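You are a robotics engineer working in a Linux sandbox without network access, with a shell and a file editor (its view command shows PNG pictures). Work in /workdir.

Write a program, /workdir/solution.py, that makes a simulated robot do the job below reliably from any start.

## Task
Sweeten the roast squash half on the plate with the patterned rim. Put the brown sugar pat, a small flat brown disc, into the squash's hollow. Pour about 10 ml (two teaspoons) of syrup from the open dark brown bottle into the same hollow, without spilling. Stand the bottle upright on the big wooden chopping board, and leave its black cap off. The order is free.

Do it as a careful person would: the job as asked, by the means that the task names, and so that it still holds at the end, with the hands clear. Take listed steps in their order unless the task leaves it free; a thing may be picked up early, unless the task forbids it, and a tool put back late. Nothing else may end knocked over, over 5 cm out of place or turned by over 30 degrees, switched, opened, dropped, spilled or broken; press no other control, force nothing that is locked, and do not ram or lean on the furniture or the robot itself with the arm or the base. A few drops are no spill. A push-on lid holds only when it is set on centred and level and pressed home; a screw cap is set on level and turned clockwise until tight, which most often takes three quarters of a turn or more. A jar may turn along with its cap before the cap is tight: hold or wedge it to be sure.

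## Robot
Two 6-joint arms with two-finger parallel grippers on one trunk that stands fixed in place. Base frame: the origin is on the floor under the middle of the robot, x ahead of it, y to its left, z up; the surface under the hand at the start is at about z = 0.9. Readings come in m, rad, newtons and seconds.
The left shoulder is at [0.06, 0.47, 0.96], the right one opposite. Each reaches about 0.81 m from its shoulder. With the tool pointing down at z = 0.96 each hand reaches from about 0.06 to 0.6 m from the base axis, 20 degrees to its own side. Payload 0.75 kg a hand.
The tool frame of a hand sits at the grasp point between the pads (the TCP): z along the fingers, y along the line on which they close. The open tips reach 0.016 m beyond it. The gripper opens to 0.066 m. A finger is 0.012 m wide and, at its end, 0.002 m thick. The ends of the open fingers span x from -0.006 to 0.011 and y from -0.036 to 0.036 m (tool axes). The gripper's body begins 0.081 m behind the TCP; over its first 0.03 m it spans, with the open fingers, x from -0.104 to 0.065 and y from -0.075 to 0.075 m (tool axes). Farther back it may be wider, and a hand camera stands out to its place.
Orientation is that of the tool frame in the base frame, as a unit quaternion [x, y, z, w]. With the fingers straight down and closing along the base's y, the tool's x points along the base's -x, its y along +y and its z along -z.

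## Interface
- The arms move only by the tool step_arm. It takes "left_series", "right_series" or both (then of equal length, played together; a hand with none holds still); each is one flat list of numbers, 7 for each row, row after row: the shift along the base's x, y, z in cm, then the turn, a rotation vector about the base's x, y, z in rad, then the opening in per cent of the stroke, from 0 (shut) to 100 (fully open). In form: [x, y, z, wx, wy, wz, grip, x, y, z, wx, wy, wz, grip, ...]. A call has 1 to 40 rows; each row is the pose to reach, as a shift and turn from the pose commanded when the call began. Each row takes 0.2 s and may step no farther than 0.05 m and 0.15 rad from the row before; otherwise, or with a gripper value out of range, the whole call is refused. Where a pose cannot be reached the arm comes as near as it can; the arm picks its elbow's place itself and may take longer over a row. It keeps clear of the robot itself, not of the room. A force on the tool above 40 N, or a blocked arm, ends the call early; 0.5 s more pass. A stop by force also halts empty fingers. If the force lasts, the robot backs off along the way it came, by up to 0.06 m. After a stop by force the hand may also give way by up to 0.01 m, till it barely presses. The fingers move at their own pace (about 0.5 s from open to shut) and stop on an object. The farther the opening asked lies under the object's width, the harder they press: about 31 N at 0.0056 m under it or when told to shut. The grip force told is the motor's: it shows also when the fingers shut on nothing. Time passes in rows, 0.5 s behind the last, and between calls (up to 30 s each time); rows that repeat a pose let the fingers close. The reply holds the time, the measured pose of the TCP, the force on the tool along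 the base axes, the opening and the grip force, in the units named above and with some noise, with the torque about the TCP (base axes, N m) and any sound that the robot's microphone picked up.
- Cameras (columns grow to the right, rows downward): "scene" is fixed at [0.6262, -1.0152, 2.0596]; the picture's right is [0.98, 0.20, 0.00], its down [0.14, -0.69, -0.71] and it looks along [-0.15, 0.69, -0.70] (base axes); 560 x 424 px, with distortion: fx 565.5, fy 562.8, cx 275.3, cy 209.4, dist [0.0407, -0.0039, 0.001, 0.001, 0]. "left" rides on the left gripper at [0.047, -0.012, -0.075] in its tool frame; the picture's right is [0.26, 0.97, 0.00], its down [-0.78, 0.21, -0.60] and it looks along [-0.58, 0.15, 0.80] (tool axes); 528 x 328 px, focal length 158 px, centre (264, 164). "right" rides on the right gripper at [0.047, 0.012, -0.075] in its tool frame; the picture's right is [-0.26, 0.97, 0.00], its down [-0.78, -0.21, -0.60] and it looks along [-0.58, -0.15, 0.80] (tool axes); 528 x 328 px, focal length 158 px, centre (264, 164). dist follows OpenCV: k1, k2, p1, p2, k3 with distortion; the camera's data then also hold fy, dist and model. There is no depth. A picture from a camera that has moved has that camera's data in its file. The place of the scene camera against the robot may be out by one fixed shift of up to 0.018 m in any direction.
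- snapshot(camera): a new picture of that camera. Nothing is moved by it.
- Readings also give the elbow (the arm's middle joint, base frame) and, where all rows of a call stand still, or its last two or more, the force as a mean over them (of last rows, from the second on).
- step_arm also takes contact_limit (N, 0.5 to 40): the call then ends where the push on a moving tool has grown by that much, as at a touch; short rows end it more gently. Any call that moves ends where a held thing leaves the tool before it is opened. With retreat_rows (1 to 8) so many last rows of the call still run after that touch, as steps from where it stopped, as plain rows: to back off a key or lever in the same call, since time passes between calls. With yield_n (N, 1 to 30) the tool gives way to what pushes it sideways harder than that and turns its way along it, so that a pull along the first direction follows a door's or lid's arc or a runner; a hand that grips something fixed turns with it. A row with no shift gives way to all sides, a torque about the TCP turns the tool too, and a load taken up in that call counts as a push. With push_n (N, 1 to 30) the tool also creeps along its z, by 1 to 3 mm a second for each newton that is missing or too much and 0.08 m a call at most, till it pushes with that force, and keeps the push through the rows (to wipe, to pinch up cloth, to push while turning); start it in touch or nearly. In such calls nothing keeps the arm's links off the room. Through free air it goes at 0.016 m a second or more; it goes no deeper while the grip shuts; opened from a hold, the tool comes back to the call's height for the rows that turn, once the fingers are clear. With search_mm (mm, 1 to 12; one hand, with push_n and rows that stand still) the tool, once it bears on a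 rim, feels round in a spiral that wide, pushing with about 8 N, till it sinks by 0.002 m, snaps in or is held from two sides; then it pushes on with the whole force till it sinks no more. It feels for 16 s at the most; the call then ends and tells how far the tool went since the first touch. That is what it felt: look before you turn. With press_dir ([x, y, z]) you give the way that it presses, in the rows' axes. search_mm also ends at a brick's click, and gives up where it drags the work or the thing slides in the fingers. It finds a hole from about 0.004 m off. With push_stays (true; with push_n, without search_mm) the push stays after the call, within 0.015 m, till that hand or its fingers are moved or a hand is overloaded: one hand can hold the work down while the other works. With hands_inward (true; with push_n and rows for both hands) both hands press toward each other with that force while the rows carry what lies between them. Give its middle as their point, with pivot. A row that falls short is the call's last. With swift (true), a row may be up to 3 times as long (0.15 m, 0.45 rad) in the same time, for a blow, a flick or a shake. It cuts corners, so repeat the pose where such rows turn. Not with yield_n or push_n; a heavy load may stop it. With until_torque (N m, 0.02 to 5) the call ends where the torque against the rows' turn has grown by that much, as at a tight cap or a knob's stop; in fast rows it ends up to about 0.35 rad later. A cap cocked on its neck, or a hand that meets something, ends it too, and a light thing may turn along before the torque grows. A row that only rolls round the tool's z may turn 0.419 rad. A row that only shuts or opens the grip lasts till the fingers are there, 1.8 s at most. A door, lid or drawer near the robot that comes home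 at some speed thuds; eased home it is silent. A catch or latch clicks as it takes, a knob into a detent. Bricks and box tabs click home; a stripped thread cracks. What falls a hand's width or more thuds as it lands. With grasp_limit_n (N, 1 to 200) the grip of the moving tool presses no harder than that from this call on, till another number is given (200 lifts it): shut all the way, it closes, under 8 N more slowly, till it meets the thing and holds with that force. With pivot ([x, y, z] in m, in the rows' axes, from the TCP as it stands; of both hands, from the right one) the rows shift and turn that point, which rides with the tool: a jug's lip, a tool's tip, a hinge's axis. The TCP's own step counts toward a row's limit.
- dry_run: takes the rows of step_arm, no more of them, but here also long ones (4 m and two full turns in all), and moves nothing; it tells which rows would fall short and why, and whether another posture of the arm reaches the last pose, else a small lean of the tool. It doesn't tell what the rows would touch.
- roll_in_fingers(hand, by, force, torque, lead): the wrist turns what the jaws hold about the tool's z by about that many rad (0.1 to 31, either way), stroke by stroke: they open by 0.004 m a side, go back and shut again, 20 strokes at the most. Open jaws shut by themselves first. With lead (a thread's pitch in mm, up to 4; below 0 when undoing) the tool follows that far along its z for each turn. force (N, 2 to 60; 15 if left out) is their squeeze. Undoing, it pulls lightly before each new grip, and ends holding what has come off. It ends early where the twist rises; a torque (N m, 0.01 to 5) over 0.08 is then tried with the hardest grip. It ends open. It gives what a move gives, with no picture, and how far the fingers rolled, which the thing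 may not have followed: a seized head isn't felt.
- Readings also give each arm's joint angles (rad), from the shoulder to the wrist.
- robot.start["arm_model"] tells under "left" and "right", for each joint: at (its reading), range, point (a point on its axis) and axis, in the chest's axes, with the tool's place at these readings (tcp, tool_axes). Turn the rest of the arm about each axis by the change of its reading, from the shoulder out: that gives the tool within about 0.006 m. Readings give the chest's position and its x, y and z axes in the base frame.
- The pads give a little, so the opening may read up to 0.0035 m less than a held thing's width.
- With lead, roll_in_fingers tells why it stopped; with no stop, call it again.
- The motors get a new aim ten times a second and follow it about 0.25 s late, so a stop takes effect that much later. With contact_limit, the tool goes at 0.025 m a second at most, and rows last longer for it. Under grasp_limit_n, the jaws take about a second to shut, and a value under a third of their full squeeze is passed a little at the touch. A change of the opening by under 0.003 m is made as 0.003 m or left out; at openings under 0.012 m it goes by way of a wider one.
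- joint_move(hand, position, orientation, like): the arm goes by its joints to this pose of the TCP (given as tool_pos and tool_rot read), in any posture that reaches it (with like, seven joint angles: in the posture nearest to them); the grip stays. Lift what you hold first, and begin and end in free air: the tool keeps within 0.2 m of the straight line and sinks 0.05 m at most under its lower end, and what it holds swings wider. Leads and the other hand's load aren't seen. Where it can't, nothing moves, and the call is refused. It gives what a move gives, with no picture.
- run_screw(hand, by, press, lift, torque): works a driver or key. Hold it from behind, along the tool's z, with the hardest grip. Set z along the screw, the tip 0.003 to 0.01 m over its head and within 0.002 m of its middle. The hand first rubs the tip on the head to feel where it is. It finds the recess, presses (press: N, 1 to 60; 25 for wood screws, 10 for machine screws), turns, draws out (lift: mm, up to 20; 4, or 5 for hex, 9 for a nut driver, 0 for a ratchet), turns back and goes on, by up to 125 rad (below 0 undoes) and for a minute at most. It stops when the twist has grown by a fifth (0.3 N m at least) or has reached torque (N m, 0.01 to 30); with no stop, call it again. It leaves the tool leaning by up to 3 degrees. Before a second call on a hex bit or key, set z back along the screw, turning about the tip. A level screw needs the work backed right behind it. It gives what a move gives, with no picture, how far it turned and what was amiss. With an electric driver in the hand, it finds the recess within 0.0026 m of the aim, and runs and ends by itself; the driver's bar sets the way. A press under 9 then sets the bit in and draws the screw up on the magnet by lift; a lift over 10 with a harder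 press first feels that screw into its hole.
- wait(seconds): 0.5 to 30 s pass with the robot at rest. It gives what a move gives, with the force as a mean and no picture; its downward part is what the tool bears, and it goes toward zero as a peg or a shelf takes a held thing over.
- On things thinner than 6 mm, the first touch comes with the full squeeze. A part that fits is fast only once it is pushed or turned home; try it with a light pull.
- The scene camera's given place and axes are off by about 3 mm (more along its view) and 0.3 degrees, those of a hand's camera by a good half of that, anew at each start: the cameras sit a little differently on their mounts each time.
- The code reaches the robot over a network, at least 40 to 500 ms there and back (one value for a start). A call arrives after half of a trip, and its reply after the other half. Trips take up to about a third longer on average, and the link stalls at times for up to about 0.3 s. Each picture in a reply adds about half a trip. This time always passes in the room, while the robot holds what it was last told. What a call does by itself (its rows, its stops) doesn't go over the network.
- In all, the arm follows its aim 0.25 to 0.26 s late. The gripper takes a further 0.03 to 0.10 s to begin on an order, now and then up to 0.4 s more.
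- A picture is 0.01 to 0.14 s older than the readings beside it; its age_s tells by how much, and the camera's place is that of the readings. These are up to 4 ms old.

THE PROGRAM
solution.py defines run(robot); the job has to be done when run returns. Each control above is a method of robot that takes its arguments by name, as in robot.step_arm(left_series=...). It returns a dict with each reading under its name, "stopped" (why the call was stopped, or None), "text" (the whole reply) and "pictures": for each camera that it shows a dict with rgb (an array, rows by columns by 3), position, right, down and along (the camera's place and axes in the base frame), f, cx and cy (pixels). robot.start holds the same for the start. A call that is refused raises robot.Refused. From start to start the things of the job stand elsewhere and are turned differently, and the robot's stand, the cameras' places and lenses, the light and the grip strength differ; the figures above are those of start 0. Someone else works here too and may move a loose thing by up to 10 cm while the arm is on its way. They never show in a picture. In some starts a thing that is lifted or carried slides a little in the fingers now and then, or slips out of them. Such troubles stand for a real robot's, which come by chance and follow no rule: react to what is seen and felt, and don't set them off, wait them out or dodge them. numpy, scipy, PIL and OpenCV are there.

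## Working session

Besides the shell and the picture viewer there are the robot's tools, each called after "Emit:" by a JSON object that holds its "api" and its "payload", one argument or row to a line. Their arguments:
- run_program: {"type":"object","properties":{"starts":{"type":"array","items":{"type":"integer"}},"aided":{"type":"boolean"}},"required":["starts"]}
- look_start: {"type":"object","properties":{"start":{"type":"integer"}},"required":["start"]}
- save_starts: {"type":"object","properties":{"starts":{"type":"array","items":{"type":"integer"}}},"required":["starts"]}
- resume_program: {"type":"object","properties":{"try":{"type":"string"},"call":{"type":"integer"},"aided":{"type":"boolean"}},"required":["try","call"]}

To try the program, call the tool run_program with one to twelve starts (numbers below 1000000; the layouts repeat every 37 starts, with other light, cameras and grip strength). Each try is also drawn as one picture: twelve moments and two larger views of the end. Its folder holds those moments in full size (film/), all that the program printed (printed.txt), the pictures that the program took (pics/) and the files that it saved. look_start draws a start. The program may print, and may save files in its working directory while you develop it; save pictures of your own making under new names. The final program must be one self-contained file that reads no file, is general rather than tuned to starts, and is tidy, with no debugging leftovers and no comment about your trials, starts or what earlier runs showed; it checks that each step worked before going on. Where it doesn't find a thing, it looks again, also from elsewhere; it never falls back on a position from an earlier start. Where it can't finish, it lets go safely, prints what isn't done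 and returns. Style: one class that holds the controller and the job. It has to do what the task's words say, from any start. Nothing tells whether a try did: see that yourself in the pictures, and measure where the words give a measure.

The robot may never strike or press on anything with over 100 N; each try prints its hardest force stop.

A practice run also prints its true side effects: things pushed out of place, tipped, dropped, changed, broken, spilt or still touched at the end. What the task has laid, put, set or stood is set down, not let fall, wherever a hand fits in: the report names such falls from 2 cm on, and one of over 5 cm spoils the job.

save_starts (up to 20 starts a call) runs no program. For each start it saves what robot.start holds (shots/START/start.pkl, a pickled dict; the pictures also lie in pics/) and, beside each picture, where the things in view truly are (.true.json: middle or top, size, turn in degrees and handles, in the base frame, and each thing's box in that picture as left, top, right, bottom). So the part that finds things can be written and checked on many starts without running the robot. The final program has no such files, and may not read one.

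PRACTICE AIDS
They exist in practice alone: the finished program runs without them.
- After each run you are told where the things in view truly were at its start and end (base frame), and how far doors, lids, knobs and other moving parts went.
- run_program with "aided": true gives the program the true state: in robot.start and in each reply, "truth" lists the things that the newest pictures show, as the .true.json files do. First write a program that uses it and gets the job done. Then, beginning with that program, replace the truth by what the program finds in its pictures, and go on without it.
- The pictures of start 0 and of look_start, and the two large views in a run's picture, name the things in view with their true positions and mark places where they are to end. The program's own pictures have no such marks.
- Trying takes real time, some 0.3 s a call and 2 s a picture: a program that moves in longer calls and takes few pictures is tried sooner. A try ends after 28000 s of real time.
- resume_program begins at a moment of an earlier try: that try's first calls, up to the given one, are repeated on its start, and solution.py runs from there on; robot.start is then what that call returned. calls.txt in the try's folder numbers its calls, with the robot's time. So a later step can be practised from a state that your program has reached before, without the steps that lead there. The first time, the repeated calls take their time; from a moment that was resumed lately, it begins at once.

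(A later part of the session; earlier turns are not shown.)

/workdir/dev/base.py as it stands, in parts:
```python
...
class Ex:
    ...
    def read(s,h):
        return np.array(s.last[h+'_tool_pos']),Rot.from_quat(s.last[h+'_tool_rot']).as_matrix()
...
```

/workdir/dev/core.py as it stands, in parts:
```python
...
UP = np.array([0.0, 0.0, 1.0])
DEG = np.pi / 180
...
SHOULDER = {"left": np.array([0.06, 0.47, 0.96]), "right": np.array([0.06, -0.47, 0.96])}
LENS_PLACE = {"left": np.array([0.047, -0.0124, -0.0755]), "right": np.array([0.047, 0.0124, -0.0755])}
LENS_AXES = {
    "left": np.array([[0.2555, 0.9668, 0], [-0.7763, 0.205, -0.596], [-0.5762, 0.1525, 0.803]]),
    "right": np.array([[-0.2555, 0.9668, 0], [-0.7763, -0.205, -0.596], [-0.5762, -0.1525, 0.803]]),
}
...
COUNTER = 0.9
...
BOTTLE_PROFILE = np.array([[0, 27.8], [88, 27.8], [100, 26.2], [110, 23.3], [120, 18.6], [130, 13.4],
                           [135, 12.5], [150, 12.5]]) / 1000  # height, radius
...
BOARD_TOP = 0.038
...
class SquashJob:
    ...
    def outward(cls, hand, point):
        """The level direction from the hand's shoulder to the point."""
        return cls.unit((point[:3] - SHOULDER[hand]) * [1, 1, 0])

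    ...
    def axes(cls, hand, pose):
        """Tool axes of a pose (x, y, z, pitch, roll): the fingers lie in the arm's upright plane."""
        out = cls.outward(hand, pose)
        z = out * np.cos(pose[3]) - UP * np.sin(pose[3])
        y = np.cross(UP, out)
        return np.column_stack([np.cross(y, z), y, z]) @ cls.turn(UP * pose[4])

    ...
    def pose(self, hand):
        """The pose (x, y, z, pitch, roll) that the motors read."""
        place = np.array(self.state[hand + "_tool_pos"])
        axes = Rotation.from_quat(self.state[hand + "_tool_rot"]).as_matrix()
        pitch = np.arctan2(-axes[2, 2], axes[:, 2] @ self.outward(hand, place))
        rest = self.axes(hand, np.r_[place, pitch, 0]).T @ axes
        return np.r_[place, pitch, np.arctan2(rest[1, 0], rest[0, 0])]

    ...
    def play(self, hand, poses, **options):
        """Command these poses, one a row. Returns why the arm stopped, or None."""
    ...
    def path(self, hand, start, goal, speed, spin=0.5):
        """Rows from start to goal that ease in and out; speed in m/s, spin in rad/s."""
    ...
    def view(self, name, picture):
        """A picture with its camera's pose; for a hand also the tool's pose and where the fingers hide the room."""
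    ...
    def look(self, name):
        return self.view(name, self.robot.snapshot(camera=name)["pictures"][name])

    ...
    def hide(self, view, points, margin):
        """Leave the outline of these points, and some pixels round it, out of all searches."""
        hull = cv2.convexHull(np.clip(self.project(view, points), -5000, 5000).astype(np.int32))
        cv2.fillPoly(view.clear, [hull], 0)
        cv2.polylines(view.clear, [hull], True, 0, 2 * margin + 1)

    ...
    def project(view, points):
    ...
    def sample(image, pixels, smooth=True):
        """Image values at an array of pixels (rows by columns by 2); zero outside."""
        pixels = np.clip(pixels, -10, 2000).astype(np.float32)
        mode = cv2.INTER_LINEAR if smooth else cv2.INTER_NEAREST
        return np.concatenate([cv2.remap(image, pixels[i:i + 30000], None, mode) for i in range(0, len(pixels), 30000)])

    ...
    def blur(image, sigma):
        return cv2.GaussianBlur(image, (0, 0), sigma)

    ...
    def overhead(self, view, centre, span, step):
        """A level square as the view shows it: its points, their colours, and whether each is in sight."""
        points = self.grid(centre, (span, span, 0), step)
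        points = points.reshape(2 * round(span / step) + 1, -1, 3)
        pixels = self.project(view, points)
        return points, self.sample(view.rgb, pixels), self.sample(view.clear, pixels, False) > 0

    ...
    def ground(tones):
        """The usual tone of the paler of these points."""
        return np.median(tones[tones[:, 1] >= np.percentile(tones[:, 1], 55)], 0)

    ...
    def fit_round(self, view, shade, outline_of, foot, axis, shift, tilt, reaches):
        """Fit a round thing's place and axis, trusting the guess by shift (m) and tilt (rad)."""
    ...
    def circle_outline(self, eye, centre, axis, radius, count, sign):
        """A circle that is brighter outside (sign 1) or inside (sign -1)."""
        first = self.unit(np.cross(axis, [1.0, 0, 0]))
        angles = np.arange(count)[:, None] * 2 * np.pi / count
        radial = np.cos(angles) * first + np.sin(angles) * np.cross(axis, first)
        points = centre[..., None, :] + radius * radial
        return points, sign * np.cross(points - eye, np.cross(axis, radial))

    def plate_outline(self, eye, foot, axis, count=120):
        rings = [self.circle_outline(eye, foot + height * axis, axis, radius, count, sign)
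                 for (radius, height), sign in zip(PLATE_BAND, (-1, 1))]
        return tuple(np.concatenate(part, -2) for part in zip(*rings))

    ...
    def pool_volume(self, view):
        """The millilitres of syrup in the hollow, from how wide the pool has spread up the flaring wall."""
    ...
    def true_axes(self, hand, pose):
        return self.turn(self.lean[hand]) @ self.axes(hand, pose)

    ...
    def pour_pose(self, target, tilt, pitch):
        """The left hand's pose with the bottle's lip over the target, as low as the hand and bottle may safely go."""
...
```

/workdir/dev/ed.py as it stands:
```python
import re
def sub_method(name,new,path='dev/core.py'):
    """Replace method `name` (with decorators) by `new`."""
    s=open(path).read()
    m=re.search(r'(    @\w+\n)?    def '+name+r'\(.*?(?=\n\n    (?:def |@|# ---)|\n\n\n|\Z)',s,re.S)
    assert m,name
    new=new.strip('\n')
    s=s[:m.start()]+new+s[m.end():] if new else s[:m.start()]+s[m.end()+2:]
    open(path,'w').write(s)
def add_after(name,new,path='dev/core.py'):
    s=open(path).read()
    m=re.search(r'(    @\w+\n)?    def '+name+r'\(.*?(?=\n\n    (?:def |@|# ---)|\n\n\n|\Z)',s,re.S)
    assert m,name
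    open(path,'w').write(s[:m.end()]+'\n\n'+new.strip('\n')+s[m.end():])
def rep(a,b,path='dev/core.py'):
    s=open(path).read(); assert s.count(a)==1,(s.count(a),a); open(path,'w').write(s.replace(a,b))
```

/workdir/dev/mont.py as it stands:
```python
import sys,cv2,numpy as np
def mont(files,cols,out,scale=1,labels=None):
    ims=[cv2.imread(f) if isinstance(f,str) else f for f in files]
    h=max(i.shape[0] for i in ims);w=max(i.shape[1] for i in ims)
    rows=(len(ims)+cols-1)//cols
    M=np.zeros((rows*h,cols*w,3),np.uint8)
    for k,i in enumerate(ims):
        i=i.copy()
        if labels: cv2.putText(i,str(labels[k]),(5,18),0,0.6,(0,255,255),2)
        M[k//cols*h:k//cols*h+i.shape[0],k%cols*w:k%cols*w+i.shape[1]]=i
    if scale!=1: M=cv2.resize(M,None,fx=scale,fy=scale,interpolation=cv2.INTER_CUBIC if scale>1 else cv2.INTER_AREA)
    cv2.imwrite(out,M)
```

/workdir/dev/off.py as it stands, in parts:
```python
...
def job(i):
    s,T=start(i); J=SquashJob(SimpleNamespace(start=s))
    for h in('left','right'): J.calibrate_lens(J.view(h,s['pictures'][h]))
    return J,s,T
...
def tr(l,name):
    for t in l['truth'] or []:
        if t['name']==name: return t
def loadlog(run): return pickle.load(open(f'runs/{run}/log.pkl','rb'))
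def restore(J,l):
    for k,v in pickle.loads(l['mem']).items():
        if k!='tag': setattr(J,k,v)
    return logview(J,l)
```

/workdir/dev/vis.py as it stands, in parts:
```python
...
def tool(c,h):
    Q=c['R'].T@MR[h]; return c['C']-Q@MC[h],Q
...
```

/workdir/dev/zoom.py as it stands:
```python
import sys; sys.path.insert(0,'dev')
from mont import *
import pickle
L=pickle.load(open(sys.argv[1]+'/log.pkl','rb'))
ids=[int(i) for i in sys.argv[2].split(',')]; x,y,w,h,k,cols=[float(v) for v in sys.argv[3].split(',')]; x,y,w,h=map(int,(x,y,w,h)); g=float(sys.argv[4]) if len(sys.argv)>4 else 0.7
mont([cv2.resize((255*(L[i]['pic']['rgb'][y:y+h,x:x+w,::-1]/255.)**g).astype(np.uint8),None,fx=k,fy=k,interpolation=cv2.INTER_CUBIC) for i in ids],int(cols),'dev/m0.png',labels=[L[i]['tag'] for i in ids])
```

View /workdir/dev/m0.png

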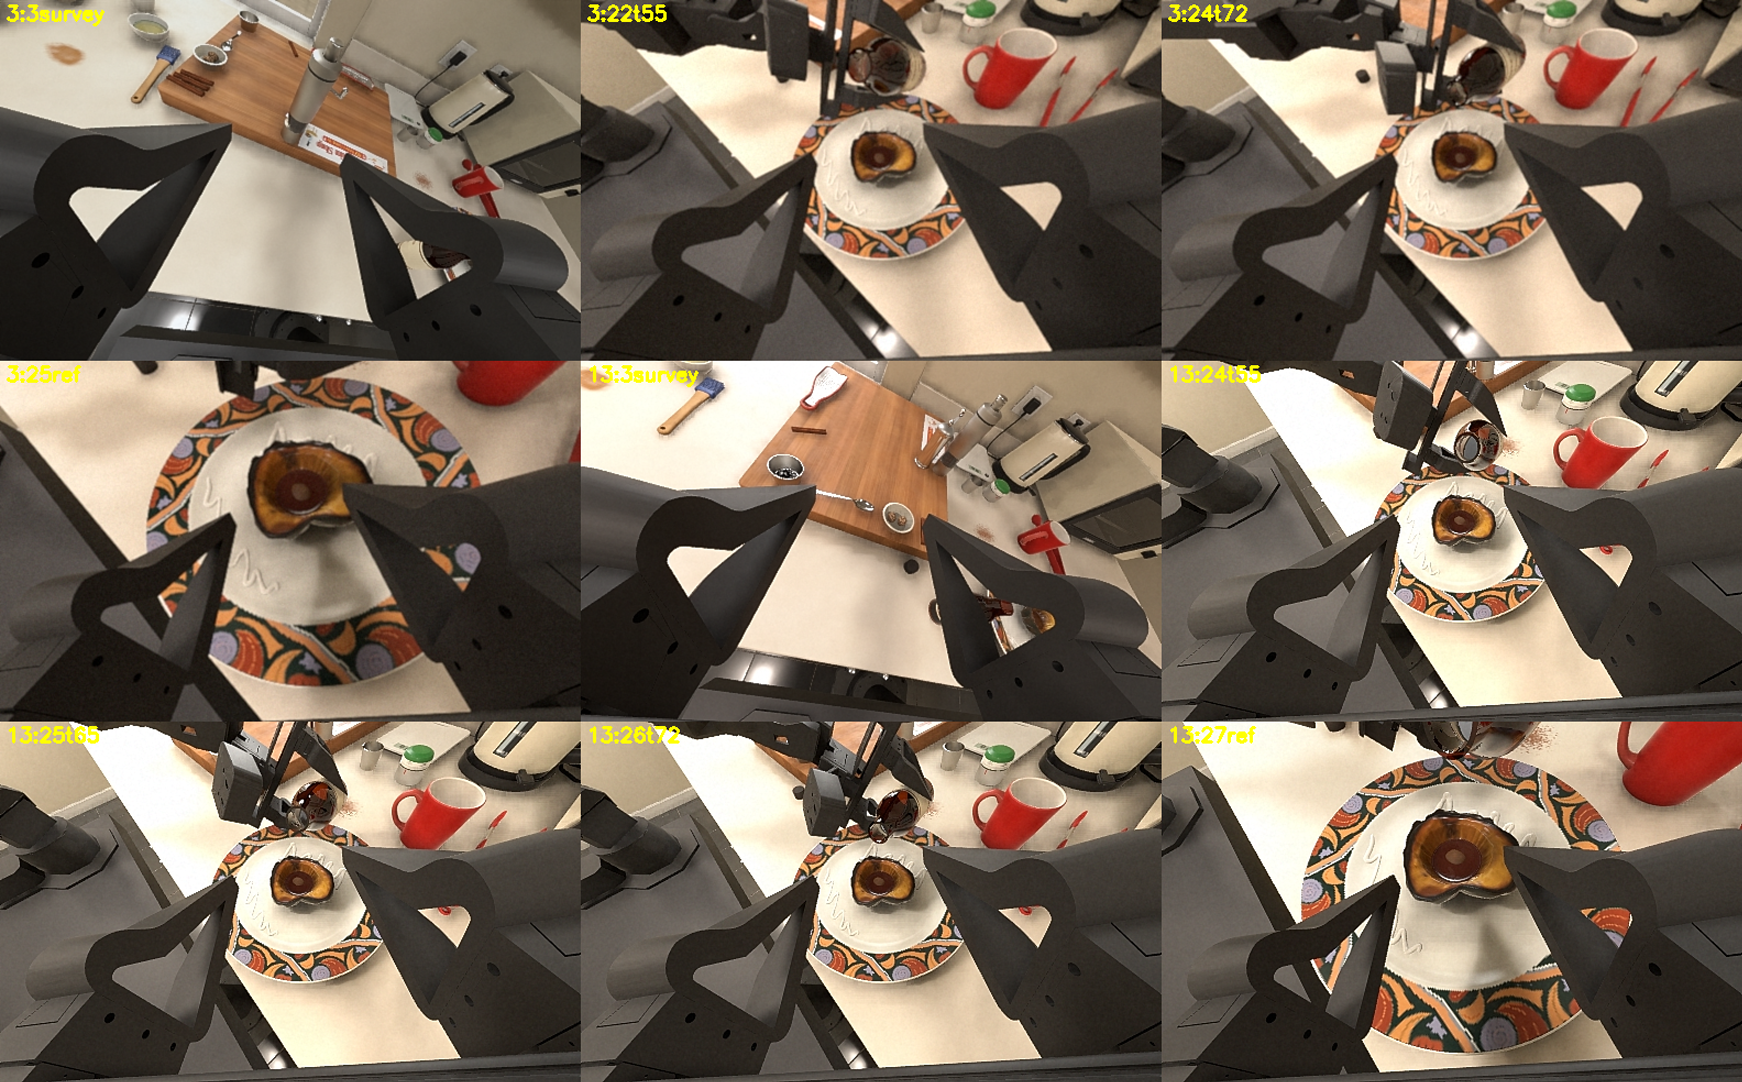

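```bash
cd /workdir && cat > dev/e1.py <<'E'
from off import *
def hidebottle(J,v):
    foot,axis=v.tcp+v.tool@J.held.foot,v.tool@J.held.axis
    pts=np.concatenate([J.circle_outline(v.eye,foot+h*axis,axis,r,16,1)[0] for h,r in BOTTLE_PROFILE]); J.hide(v,pts,6)
for run,st in(('011_start3',3),('011_start13',13)):
    J,s,T=job(st); sq=np.array(T['squash']['top']); L=loadlog(run)
    for i,l in enumerate(L):
        if l['cam']=='left' and l['tag'][-3:] in('t60','t76'):
            v=restore(J,l); hidebottle(J,v); B=tr(L[i-1],'maple syrup bottle')
            off=v.tcp+v.tool@(J.held.foot+0.075*J.held.axis)-np.array(B['centre'])
            f=J.fit_round(v,v.rgb.min(2),J.plate_outline,sq-0.019*UP,UP,0.012,0.03,(14,10,7,4,3,2))
            print(run,l['tag'],'true off',(off*1e3).round(1),'fit',((f.foot-sq+0.019*UP)*1e3).round(1),np.degrees(f.axis[:2]).round(1),f.share,f.hits)
    # visibility
    pitch=J.pose('left')[3]
    for tilt in(45,60):
      for up in(0.0,0.04):
        row=[]
        for back in(0,0.05,0.1):
          for fw in(0,0.05,0.1):
            P=J.pour_pose(sq,tilt*DEG,pitch); o=J.outward('left',P); P[:3]+=up*UP-back*o-fw*np.cross(UP,o)
            R=J.axes('left',P); A=LENS_AXES['left']@R.T
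            pic=dict(l['pic']) if l['cam']=='left' else dict(L[0]['pic']); pic.update(position=P[:3]+R@LENS_PLACE['left'],right=A[0],down=A[1],along=A[2])
            v=J.view('left',pic); hidebottle(J,v)
            pts=J.plate_outline(v.eye,sq-0.019*UP,UP)[0]; n=J.sample(v.clear,J.project(v,pts)[None],False)[0]
            row.append(f'{back},{fw}:{n.sum()}')
        print(tilt,up,*row)
E
python3 dev/e1.py
```

```text
011_start3 26t60 true off [ 6.   0.7 -5.9] fit [ 5.5  3.  -7. ] [ 0.  -0.5] 0.9393939393939394 31
011_start3 29t76 true off [ 5.1  0.2 -6.1] fit [ 5.6  3.  -5.4] [ 0.3 -0.5] 0.9285714285714286 26
45 0.0 0,0:40 0,0.05:36 0,0.1:38 0.05,0:25 0.05,0.05:31 0.05,0.1:41 0.1,0:11 0.1,0.05:40 0.1,0.1:56
45 0.04 0,0:55 0,0.05:55 0,0.1:40 0.05,0:69 0.05,0.05:67 0.05,0.1:55 0.1,0:74 0.1,0.05:70 0.1,0.1:56
60 0.0 0,0:32 0,0.05:20 0,0.1:23 0.05,0:24 0.05,0.05:4 0.05,0.1:9 0.1,0:10 0.1,0.05:0 0.1,0.1:7
60 0.04 0,0:39 0,0.05:41 0,0.1:47 0.05,0:45 0.05,0.05:40 0.05,0.1:53 0.1,0:34 0.1,0.05:23 0.1,0.1:48
011_start13 22t60 true off [4.1 6.4 5.9] fit [ 4.5  3.6 -0.3] [0. 0.] 1.0 7
011_start13 25t76 true off [3.4 7.4 5. ] fit [2.2 7.  6. ] [ 0.1 -0.2] 0.9545454545454546 21
45 0.0 0,0:2 0,0.05:2 0,0.1:26 0.05,0:2 0.05,0.05:7 0.05,0.1:26 0.1,0:24 0.1,0.05:29 0.1,0.1:43
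45 0.04 0,0:30 0,0.05:37 0,0.1:52 0.05,0:4 0.05,0.05:38 0.05,0.1:56 0.1,0:19 0.1,0.05:36 0.1,0.1:51
60 0.0 0,0:11 0,0.05:1 0,0.1:1 0.05,0:18 0.05,0.05:1 0.05,0.1:2 0.1,0:26 0.1,0.05:14 0.1,0.1:16
60 0.04 0,0:23 0,0.05:16 0,0.1:14 0.05,0:12 0.05,0.05:2 0.05,0.1:6 0.1,0:29 0.1,0.05:13 0.1,0.1:22
```

```bash
cd /workdir && cat > dev/dbg.py <<'E'


import pickle, sys
np.set_printoptions(suppress=True, precision=4, linewidth=220)
class Counted:
    def __init__(s, robot): s._r=robot; s.calls=0; s.start=robot.start; s.Refused=robot.Refused; s.t=0; s.truth=None
    def __getattr__(s, n):
        f=getattr(s._r,n)
        def g(**k):
            s.calls+=1; r=f(**k); s.t=r.get('t',s.t); s.truth=r.get('truth'); return r
        return g
class Debug(SquashJob):
    MUTE=('spot',)
    def __init__(s, robot):
        s.log=[]; s.tag=''; s.notes=open('notes.txt','w')
        super().__init__(Counted(robot))
    def note(s,*v):
        print(f"[{s.robot.t:.1f} c{s.robot.calls} p{len(s.log)-1}]",*[round(float(x),4) if isinstance(x,(float,np.floating)) else x[:30] if isinstance(x,str) else x for x in v],file=s.notes,flush=True)
    def truth(s,n):
        for t in s.robot.truth or s.state.get('truth') or []:
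            if t['name']==n: return t
    def view(s,name,picture):
        f=sys._getframe(2 if sys._getframe(1).f_code.co_name=='look' else 1).f_code.co_name
        s.log.append(dict(tag=f"{len(s.log)}{s.tag or f}",cam=name,pic=picture,call=s.robot.calls,t=s.robot.t,last={k:v for k,v in s.state.items() if k not in('pictures','text','arm_model')},truth=s.robot.truth or s.state.get('truth'),
            mem=pickle.dumps({k:v for k,v in vars(s).items() if k not in('robot','state','log','notes') and not hasattr(v,'rgb') and not callable(v)})))
        return super().view(name,picture)
    def recall(s):
        vars(s).update(pickle.loads(MEM)); s.tag=''
    def save(s): pickle.dump(s.log,open('log.pkl','wb'))
E
cat > dev/mk.py <<'E'
import sys,pickle
src=open('dev/core.py').read().split('\ndef run(robot)')[0]+open('dev/dbg.py').read()
if len(sys.argv)>2:
    l=pickle.load(open(f'runs/{sys.argv[2]}/log.pkl','rb'))[int(sys.argv[3])]; src+=f"\nMEM={l['mem']!r}\n"; print('call',l.get('call'),l['tag'])
src+=open(f'dev/{sys.argv[1]}.py').read(); compile(src,'s','exec'); open('solution.py','w').write(src)
E
cat > dev/exp6.py <<'E'
def run(robot):
    e=Debug(robot); e.recall()
    try:
        P=e.command['left']; pitch=32*DEG
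        target=np.array([0.41,-0.05,0.919])+[0.0037,0.0068,0.0053]
        tilt=74.0
        def go(to):
            nonlocal tilt
            d=e.pour_pose(target,to*DEG,pitch)-e.pour_pose(target,tilt*DEG,pitch); n=int(abs(to-tilt)/4)+1
            e.play('left',[e.command['left']+d*(k+1)/n for k in range(n)]); tilt=to
        def see():
            v=e.look('right'); V=e.pool_volume(v); c=e.sample(v.rgb,e.project(v,e.circle_outline(v.eye,e.hollow+0.005*UP,UP,0.016,24,1)[0])[None])[0]
            ax=e.true_axes('left',e.pose('left'))@e.held.axis; T=e.truth('maple syrup bottle')
            e.note(tilt,np.degrees(np.arccos(ax[2])),T and T['tilt'],V,np.median(c,0).round(0)); return V or 0
        go(79)
        while tilt<95:
            go(tilt+0.5)
            if see()>4.5: break
        for k in range(3):
            for w in(1,1,1,2,2,3,4,6,10):
                e.state=e.robot.wait(seconds=w); V=see()
                if V>20: break
            if V>16: break
            go(tilt+0.6); see()
        go(tilt-12); see(); e.state=e.robot.wait(seconds=2); see()
    finally: e.save()
E
python3 dev/mk.py exp6 012_start13 -1; tail -2 runs/012_start13/calls.txt
```

```text
call None 28s
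77 92.0 s snapshot
78 92.2 s snapshot
```

Emit:
{"api": "resume_program", "payload": {
  "try": "012_start13",
  "call": 76,
  "aided": true
}}

```text
start 13: the program ran to its end; ended at 221 s after 93 calls; force stops 0; side effects: syrup bottle tipped; syrup bottle is still touched; picture: runs/013_start13/film.png
truly, at the start (base frame, m): brown sugar pat middle [0.486, -0.265, 0.905], turned 72.0 degrees; squash top [0.41, -0.05, 0.919], turned -90.0 degrees; maple syrup bottle middle [0.371, 0.22, 0.975], turned -165.0 degrees; roast squash half middle [0.406, -0.057, 0.927], turned -90.0 degrees; butcher block board middle [0.787, 0.448, 0.919], turned 180.0 degrees; patterned plate middle [0.41, -0.05, 0.913], turned -90.0 degrees; syrup bottle cap middle [0.45, 0.3, 0.909], turned -90.0 degrees; cinnamon stick middle [0.525, 0.257, 0.942], turned 174.0 degrees; cinnamon stick middle [0.528, 0.276, 0.942], turned 179.0 degrees; cinnamon stick middle [0.531, 0.295, 0.942], turned -176.0 degrees; whole nutmeg middle [0.529, 0.356, 0.949], turned 168.0 degrees; nutmeg dish middle [0.529, 0.368, 0.949], turned 180.0 degrees; whole nutmeg middle [0.529, 0.38, 0.949], turned -172.0 degrees; tasting spoon middle [0.532, 0.493, 0.945], turned -87.0 degrees; mug middle [0.66, -0.11, 0.947], turned 110.0 degrees
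truly, at the end (base frame, m): brown sugar pat middle [0.412, -0.046, 0.923], turned 96.0 degrees; squash top [0.41, -0.05, 0.919], turned -90.0 degrees; maple syrup bottle middle [0.483, -0.027, 0.982], turned 115.0 degrees; roast squash half middle [0.406, -0.057, 0.927], turned -90.0 degrees; butcher block board middle [0.787, 0.448, 0.919], turned 180.0 degrees; patterned plate middle [0.41, -0.05, 0.913], turned -90.0 degrees; mug middle [0.66, -0.11, 0.947], turned 110.0 degrees; tongs middle [0.686, -0.22, 0.915], turned 0.0 degrees; cinnamon stick middle [0.525, 0.257, 0.942], turned 174.0 degrees; cinnamon stick middle [0.528, 0.276, 0.942], turned 179.0 degrees; dial middle [0.825, 0.005, 0.948], turned to 0.0 degrees (shut 0.0, open 355.0); cinnamon stick middle [0.531, 0.295, 0.942], turned -176.0 degrees; kitchen timer middle [0.825, 0.005, 0.917], turned -90.0 degrees; steel peppercorn cup middle [0.805, 0.11, 0.923], turned -90.0 degrees; syrup bottle cap middle [0.45, 0.3, 0.909], turned -90.0 degrees; whole nutmeg middle [0.529, 0.356, 0.949], turned 168.0 degrees
truly, parts that move: top baking cabinet drawer slides from 0 (shut) to 475 (open) mm: 0 at the start, 0 to 0 on the way, 0 at the end; toaster oven door turns from 0 (shut) to 88 (open) degrees: -0 at the start, -0 to -0 on the way, -0 at the end; second baking cabinet drawer slides from 0 (shut) to 475 (open) mm: 0 at the start, 0 to 0 on the way, 0 at the end; dial turns from 0 (shut) to 355 (open) degrees: 0 at the start, 0 to 0 on the way, 0 at the end
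```

```bash
cd /workdir && cat runs/013_start13/notes.txt | sed 's/  */ /g'
```

```text
[93.7 c3 p0] 79.5 79.4794 82 3.4501 [72. 31. 20.]
[94.6 c5 p1] 80.0 80.0671 82 3.3485 [73. 32. 20.]
[95.5 c7 p2] 80.5 80.4711 83 3.3593 [78. 34. 21.]
[96.4 c9 p3] 81.0 81.0059 83 3.496 [70. 29. 19.]
[97.4 c11 p4] 81.5 81.7191 84 3.5105 [69. 30. 18.]
[98.2 c13 p5] 82.0 82.1803 84 3.4714 [66. 28. 17.]
[99.1 c15 p6] 82.5 82.5668 85 3.5249 [70. 29. 18.]
[100.0 c17 p7] 83.0 83.0544 85 3.4406 [73. 32. 20.]
[100.9 c19 p8] 83.5 83.8898 86 3.3334 [67. 28. 17.]
[101.8 c21 p9] 84.0 84.1076 86 3.4428 [68. 29. 17.]
[102.7 c23 p10] 84.5 84.5186 87 3.2973 [70. 30. 19.]
[103.6 c25 p11] 85.0 85.016 87 3.4514 [70. 30. 20.]
[104.5 c27 p12] 85.5 85.523 88 4.0149 [74. 32. 19.]
[105.3 c29 p13] 86.0 85.914 88 4.9002 [68. 30. 18.]
[107.0 c31 p14] 86.0 85.9093 88 6.6026 [75. 32. 20.]
[108.7 c33 p15] 86.0 85.8945 88 6.976 [72. 32. 20.]
[110.3 c35 p16] 86.0 85.9881 88 6.9071 [70. 30. 19.]
[113.0 c37 p17] 86.0 85.983 88 6.9326 [72. 32. 20.]
[115.7 c39 p18] 86.0 85.9174 88 6.9395 [75. 34. 22.]
[119.3 c41 p19] 86.0 85.9125 88 6.8658 [72. 32. 20.]
[124.0 c43 p20] 86.0 85.9107 88 6.7674 [67. 30. 19.]
[130.7 c45 p21] 86.0 85.8731 88 6.9219 [69. 30. 19.]
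[141.3 c47 p22] 86.0 85.8368 88 6.8677 [73. 32. 21.]
[142.4 c49 p23] 86.6 86.8685 89 6.8753 [70. 30. 19.]
[144.0 c51 p24] 86.6 86.7649 89 6.9221 [69. 31. 20.]
[145.7 c53 p25] 86.6 86.7763 89 6.9384 [75. 33. 22.]
[147.4 c55 p26] 86.6 86.7712 89 6.933 [74. 32. 21.]
[150.1 c57 p27] 86.6 86.7633 89 7.03 [71. 30. 20.]
[152.7 c59 p28] 86.6 86.7607 89 6.8459 [74. 32. 21.]
[156.4 c61 p29] 86.6 86.7197 89 6.9265 [69. 30. 19.]
[161.1 c63 p30] 86.6 86.71 89 6.989 [71. 31. 20.]
[167.8 c65 p31] 86.6 86.6204 89 6.9268 [74. 33. 22.]
[178.4 c67 p32] 86.6 86.6279 89 7.0519 [68. 30. 19.]
[179.4 c69 p33] 87.2 87.0784 90 6.9193 [64. 28. 18.]
[181.1 c71 p34] 87.2 87.0837 90 6.8735 [65. 29. 18.]
[182.7 c73 p35] 87.2 87.0554 90 7.0253 [66. 29. 18.]
[184.4 c75 p36] 87.2 87.1516 90 7.0241 [60. 25. 16.]
[187.2 c77 p37] 87.2 87.1518 90 6.9931 [69. 31. 20.]
[189.9 c79 p38] 87.2 87.0794 90 6.994 [70. 30. 19.]
[193.5 c81 p39] 87.2 87.0796 90 7.1043 [65. 28. 17.]
[198.2 c83 p40] 87.2 87.0774 90 7.155 [71. 31. 21.]
[204.9 c85 p41] 87.2 87.075 90 7.1051 [67. 30. 18.]
[215.6 c87 p42] 87.2 87.0779 90 6.961 [64. 30. 19.]
[216.4 c89 p43] 87.8 87.847 91 6.9981 [61. 27. 17.]
[217.9 c91 p44] 75.8 75.3323 78 7.2995 [70. 30. 19.]
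[220.6 c93 p45] 75.8 75.313 78 7.3046 [73. 32. 21.]
```

```bash
cd /workdir && python3 dev/zoom.py runs/013_start13 0,9,10,11,12,13,14,15,22,23,33,42,43,44,45 215,0,110,165,3,5 0.7
```

```text
(no output)
```

View /workdir/dev/m0.png

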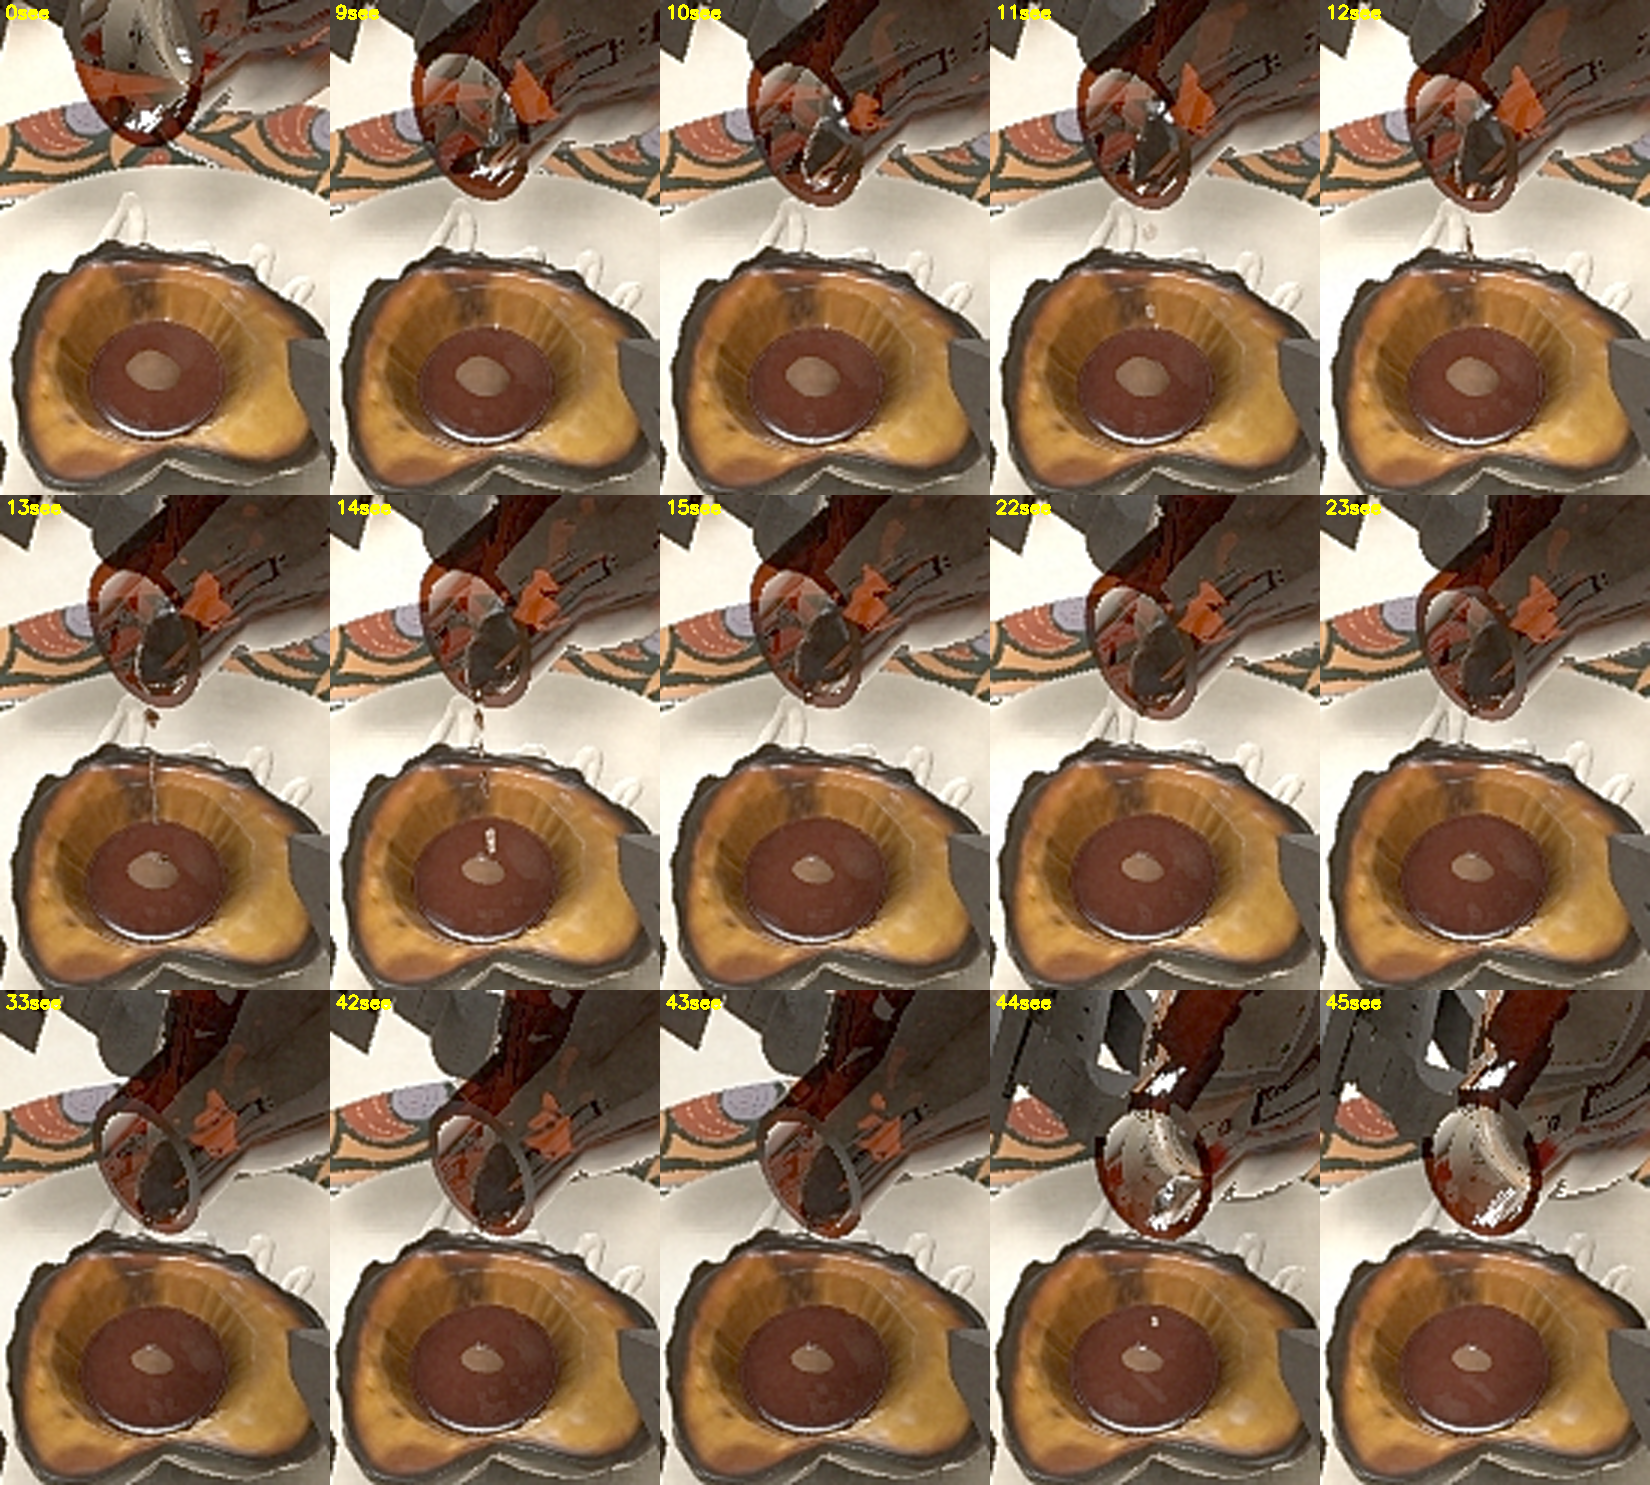

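```bash
cd /workdir && cat > dev/pourlib.py <<'E'
class Pour(Debug):
    def setup(e,target,tilt,pitch): e.target,e.tilt,e.pitch=target,tilt,pitch
    def go(e,to,n=None):
        d=e.pour_pose(e.target,to*DEG,e.pitch)-e.pour_pose(e.target,e.tilt*DEG,e.pitch); n=n or int(abs(to-e.tilt)/4)+1
        e.play('left',[e.command['left']+d*(k+1)/n for k in range(n)]); e.tilt=to
    def see(e):
        v=e.look('right'); V=e.pool_volume(v)
        ax=e.true_axes('left',e.pose('left'))@e.held.axis; T=e.truth('maple syrup bottle')
        e.note(round(e.tilt,1),round(np.degrees(np.arccos(ax[2])),1),T and T['tilt'],round(V or 0,1)); return V or 0
    def wait(e,s): e.state=e.robot.wait(seconds=s)
E
cat dev/pourlib.py > dev/exp7.py; cat >> dev/exp7.py <<'E'
def run(robot):
    e=Pour(robot); e.recall()
    try:
        e.setup(np.array([0.41,-0.05,0.919])+[0.0037,0.0068,0.0053],87.2,32*DEG)
        while e.tilt<95:
            e.go(e.tilt+0.4); V=e.see(); 
            for k in range(8):
                e.wait(1); W=e.see()
                if W<V+0.25 and k: break
                V=W
            if V>22: break
        e.go(e.tilt-12); e.see(); e.wait(2); e.see()
    finally: e.save()
E
python3 dev/mk.py exp7 013_start13 42; sed -n 160,166p runs/013_start13/calls.txt
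```

```text
call 87 42see
160 204.9 s wait
161 204.9 s snapshot
162 215.6 s wait
163 215.6 s snapshot
164 216.4 s step_arm
165 216.5 s snapshot
166 217.9 s step_arm
```

Emit:
{"api": "resume_program", "payload": {
  "try": "013_start13",
  "call": 162,
  "aided": true
}}

```text
start 13: the program ran to its end; ended at 255 s after 54 calls; force stops 0; side effects: syrup bottle tipped; syrup bottle is still touched; picture: runs/014_start13/film.png
truly, at the start (base frame, m): brown sugar pat middle [0.486, -0.265, 0.905], turned 72.0 degrees; squash top [0.41, -0.05, 0.919], turned -90.0 degrees; maple syrup bottle middle [0.371, 0.22, 0.975], turned -165.0 degrees; roast squash half middle [0.406, -0.057, 0.927], turned -90.0 degrees; butcher block board middle [0.787, 0.448, 0.919], turned 180.0 degrees; patterned plate middle [0.41, -0.05, 0.913], turned -90.0 degrees; syrup bottle cap middle [0.45, 0.3, 0.909], turned -90.0 degrees; cinnamon stick middle [0.525, 0.257, 0.942], turned 174.0 degrees; cinnamon stick middle [0.528, 0.276, 0.942], turned 179.0 degrees; cinnamon stick middle [0.531, 0.295, 0.942], turned -176.0 degrees; whole nutmeg middle [0.529, 0.356, 0.949], turned 168.0 degrees; nutmeg dish middle [0.529, 0.368, 0.949], turned 180.0 degrees; whole nutmeg middle [0.529, 0.38, 0.949], turned -172.0 degrees; tasting spoon middle [0.532, 0.493, 0.945], turned -87.0 degrees; mug middle [0.66, -0.11, 0.947], turned 110.0 degrees
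truly, at the end (base frame, m): squash top [0.41, -0.05, 0.919], turned -90.0 degrees; maple syrup bottle middle [0.485, -0.029, 0.981], turned 112.0 degrees; roast squash half middle [0.406, -0.057, 0.927], turned -90.0 degrees; butcher block board middle [0.787, 0.448, 0.919], turned 180.0 degrees; patterned plate middle [0.41, -0.05, 0.913], turned -90.0 degrees; mug middle [0.66, -0.11, 0.947], turned 110.0 degrees; tongs middle [0.686, -0.22, 0.915], turned 0.0 degrees; cinnamon stick middle [0.525, 0.257, 0.942], turned 174.0 degrees; cinnamon stick middle [0.528, 0.276, 0.942], turned 179.0 degrees; dial middle [0.825, 0.005, 0.948], turned to 0.0 degrees (shut 0.0, open 355.0); kitchen timer middle [0.825, 0.005, 0.917], turned -90.0 degrees; cinnamon stick middle [0.531, 0.295, 0.942], turned -176.0 degrees; steel peppercorn cup middle [0.805, 0.11, 0.923], turned -90.0 degrees; syrup bottle cap middle [0.45, 0.3, 0.909], turned -90.0 degrees; steel pepper mill middle [0.773, 0.251, 0.982], turned 180.0 degrees; whole nutmeg middle [0.529, 0.356, 0.949], turned 168.0 degrees
truly, parts that move: dial turns from 0 (shut) to 355 (open) degrees: 0 at the start, 0 to 0 on the way, 0 at the end
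```

```bash
cd /workdir && cat runs/014_start13/notes.txt | sed 's/ c[0-9]* / /' | paste - - - ; python3 dev/zoom.py runs/014_start13 0,2,4,6,9,12,15,18,21,26 215,20,110,150,3,5 0.7
```

```text
[216.3 p0] 87.6 87.5 90 7.0	[218.0 p1] 87.6 87.5 90 6.9	[219.6 p2] 87.6 87.5 90 7.0
[220.5 p3] 88.0 87.8 91 7.1	[222.2 p4] 88.0 87.8 91 7.0	[223.8 p5] 88.0 87.8 91 7.0
[224.7 p6] 88.4 88.2 91 6.9	[226.4 p7] 88.4 88.2 91 6.9	[228.0 p8] 88.4 88.2 91 6.9
[228.9 p9] 88.8 88.8 92 7.0	[230.5 p10] 88.8 88.8 92 7.0	[232.2 p11] 88.8 88.8 92 7.1
[233.0 p12] 89.2 89.1 92 7.0	[234.7 p13] 89.2 89.0 92 6.9	[236.3 p14] 89.2 89.0 92 7.0
[237.4 p15] 89.6 89.8 92 6.9	[239.1 p16] 89.6 89.7 92 7.1	[240.7 p17] 89.6 89.7 92 7.0
[241.8 p18] 90.0 90.1 93 7.0	[243.4 p19] 90.0 90.1 93 7.0	[245.1 p20] 90.0 90.1 93 6.9
[245.9 p21] 90.4 90.5 93 7.3	[247.6 p22] 90.4 90.5 93 18.6	[249.3 p23] 90.4 90.5 93 23.7
[251.0 p24] 90.4 90.5 93 23.7	[252.4 p25] 78.4 77.8 81 24.4	[255.1 p26] 78.4 77.9 81 24.3
```

View /workdir/dev/m0.png

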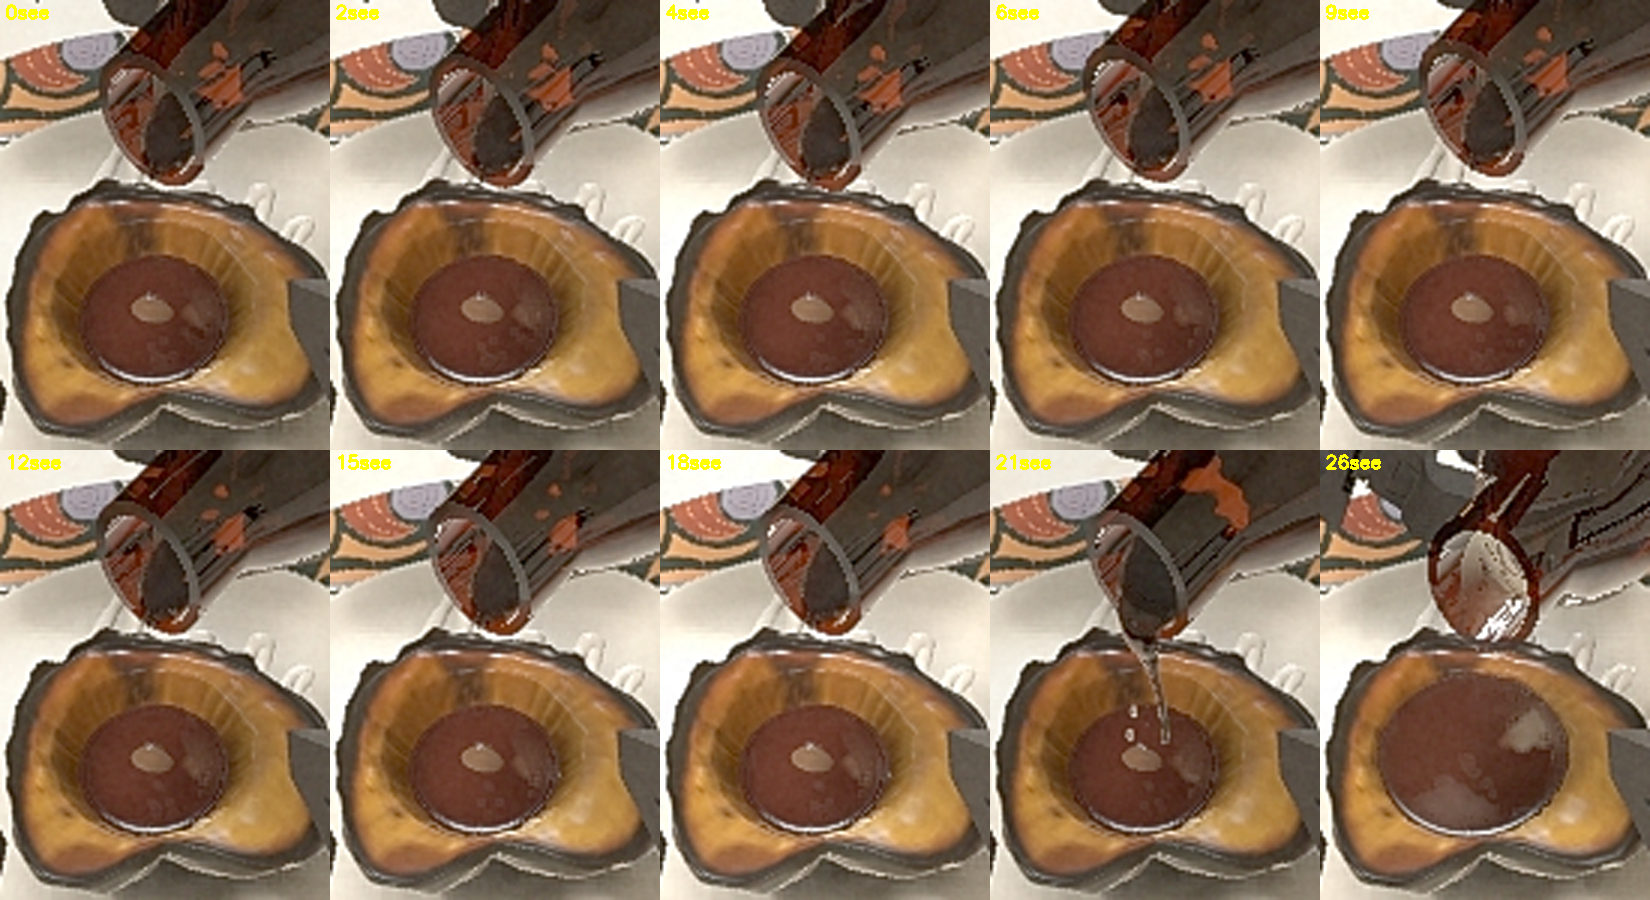

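```bash
cd /workdir && python3 - <<'E'
import sys; sys.path.insert(0,'dev')
from ed import *
add_after('find_held_bottle','''
    def bare_wood(self, view):
        """The points of a level map at the board's height, and how far each lies from anything but bare wood."""
        points, rgb, seen = self.overhead(view, SHOULDER["left"] * [1, 1, 0] + [0.6, 0, COUNTER + BOARD_TOP], 0.48, 0.004)
        tone = np.log(self.blur(rgb, 1) + 8)
        red, green, blue = np.moveaxis(tone - self.ground(tone[seen]), -1, 0)
        wood = seen & (red - green > 0.16) & (red - green < 0.8) & (green - blue > 0.08) & (green > -1.5)
        if wood.sum() > 1000:
            wood &= green > np.median(green[wood]) - 0.4
        wood = cv2.medianBlur(wood.astype(np.uint8), 3)
        return points, 0.004 * cv2.distanceTransform(np.pad(wood, 1), cv2.DIST_L2, 5)[1:-1, 1:-1]
''')
E
cat > dev/b2.py <<'E'
from off import *
ims=[];lab=[]
def show(J,v,name):
    P,d=J.bare_wood(v); _,rgb,seen=J.overhead(v,P[120,120],0.48,0.004)
    im=rgb.astype(np.uint8)[...,::-1].copy(); e=(d>0)&(d<0.005); im[e]=(0,255,0)
    D=np.linalg.norm((P-SHOULDER['left'])[...,:2],axis=-1); s=np.minimum(d,0.11)*(D<0.73)-0.05*D; r,c=np.unravel_index(np.argmax(s),s.shape)
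    cv2.circle(im,(int(c),int(r)),7,(255,0,0),1); ims.append(cv2.resize(im[::-1][20:220,50:220],None,fx=1.5,fy=1.5)); lab.append(f'{name} {d[r,c]:.3f}')
for i in range(20):
    J,s,T=job(i); show(J,J.view('scene',s['pictures']['scene']),i)
for run,st in(('012_start3',3),('012_start13',13)):
    J,s,T=job(st); L=loadlog(run); show(J,restore(J,L[3]),f'L{st}'); show(J,restore(J,L[-1]),f'S{st}')
mont(ims,6,'dev/m0.png',labels=lab)
E
python3 dev/b2.py
```

```text
(no output)
```

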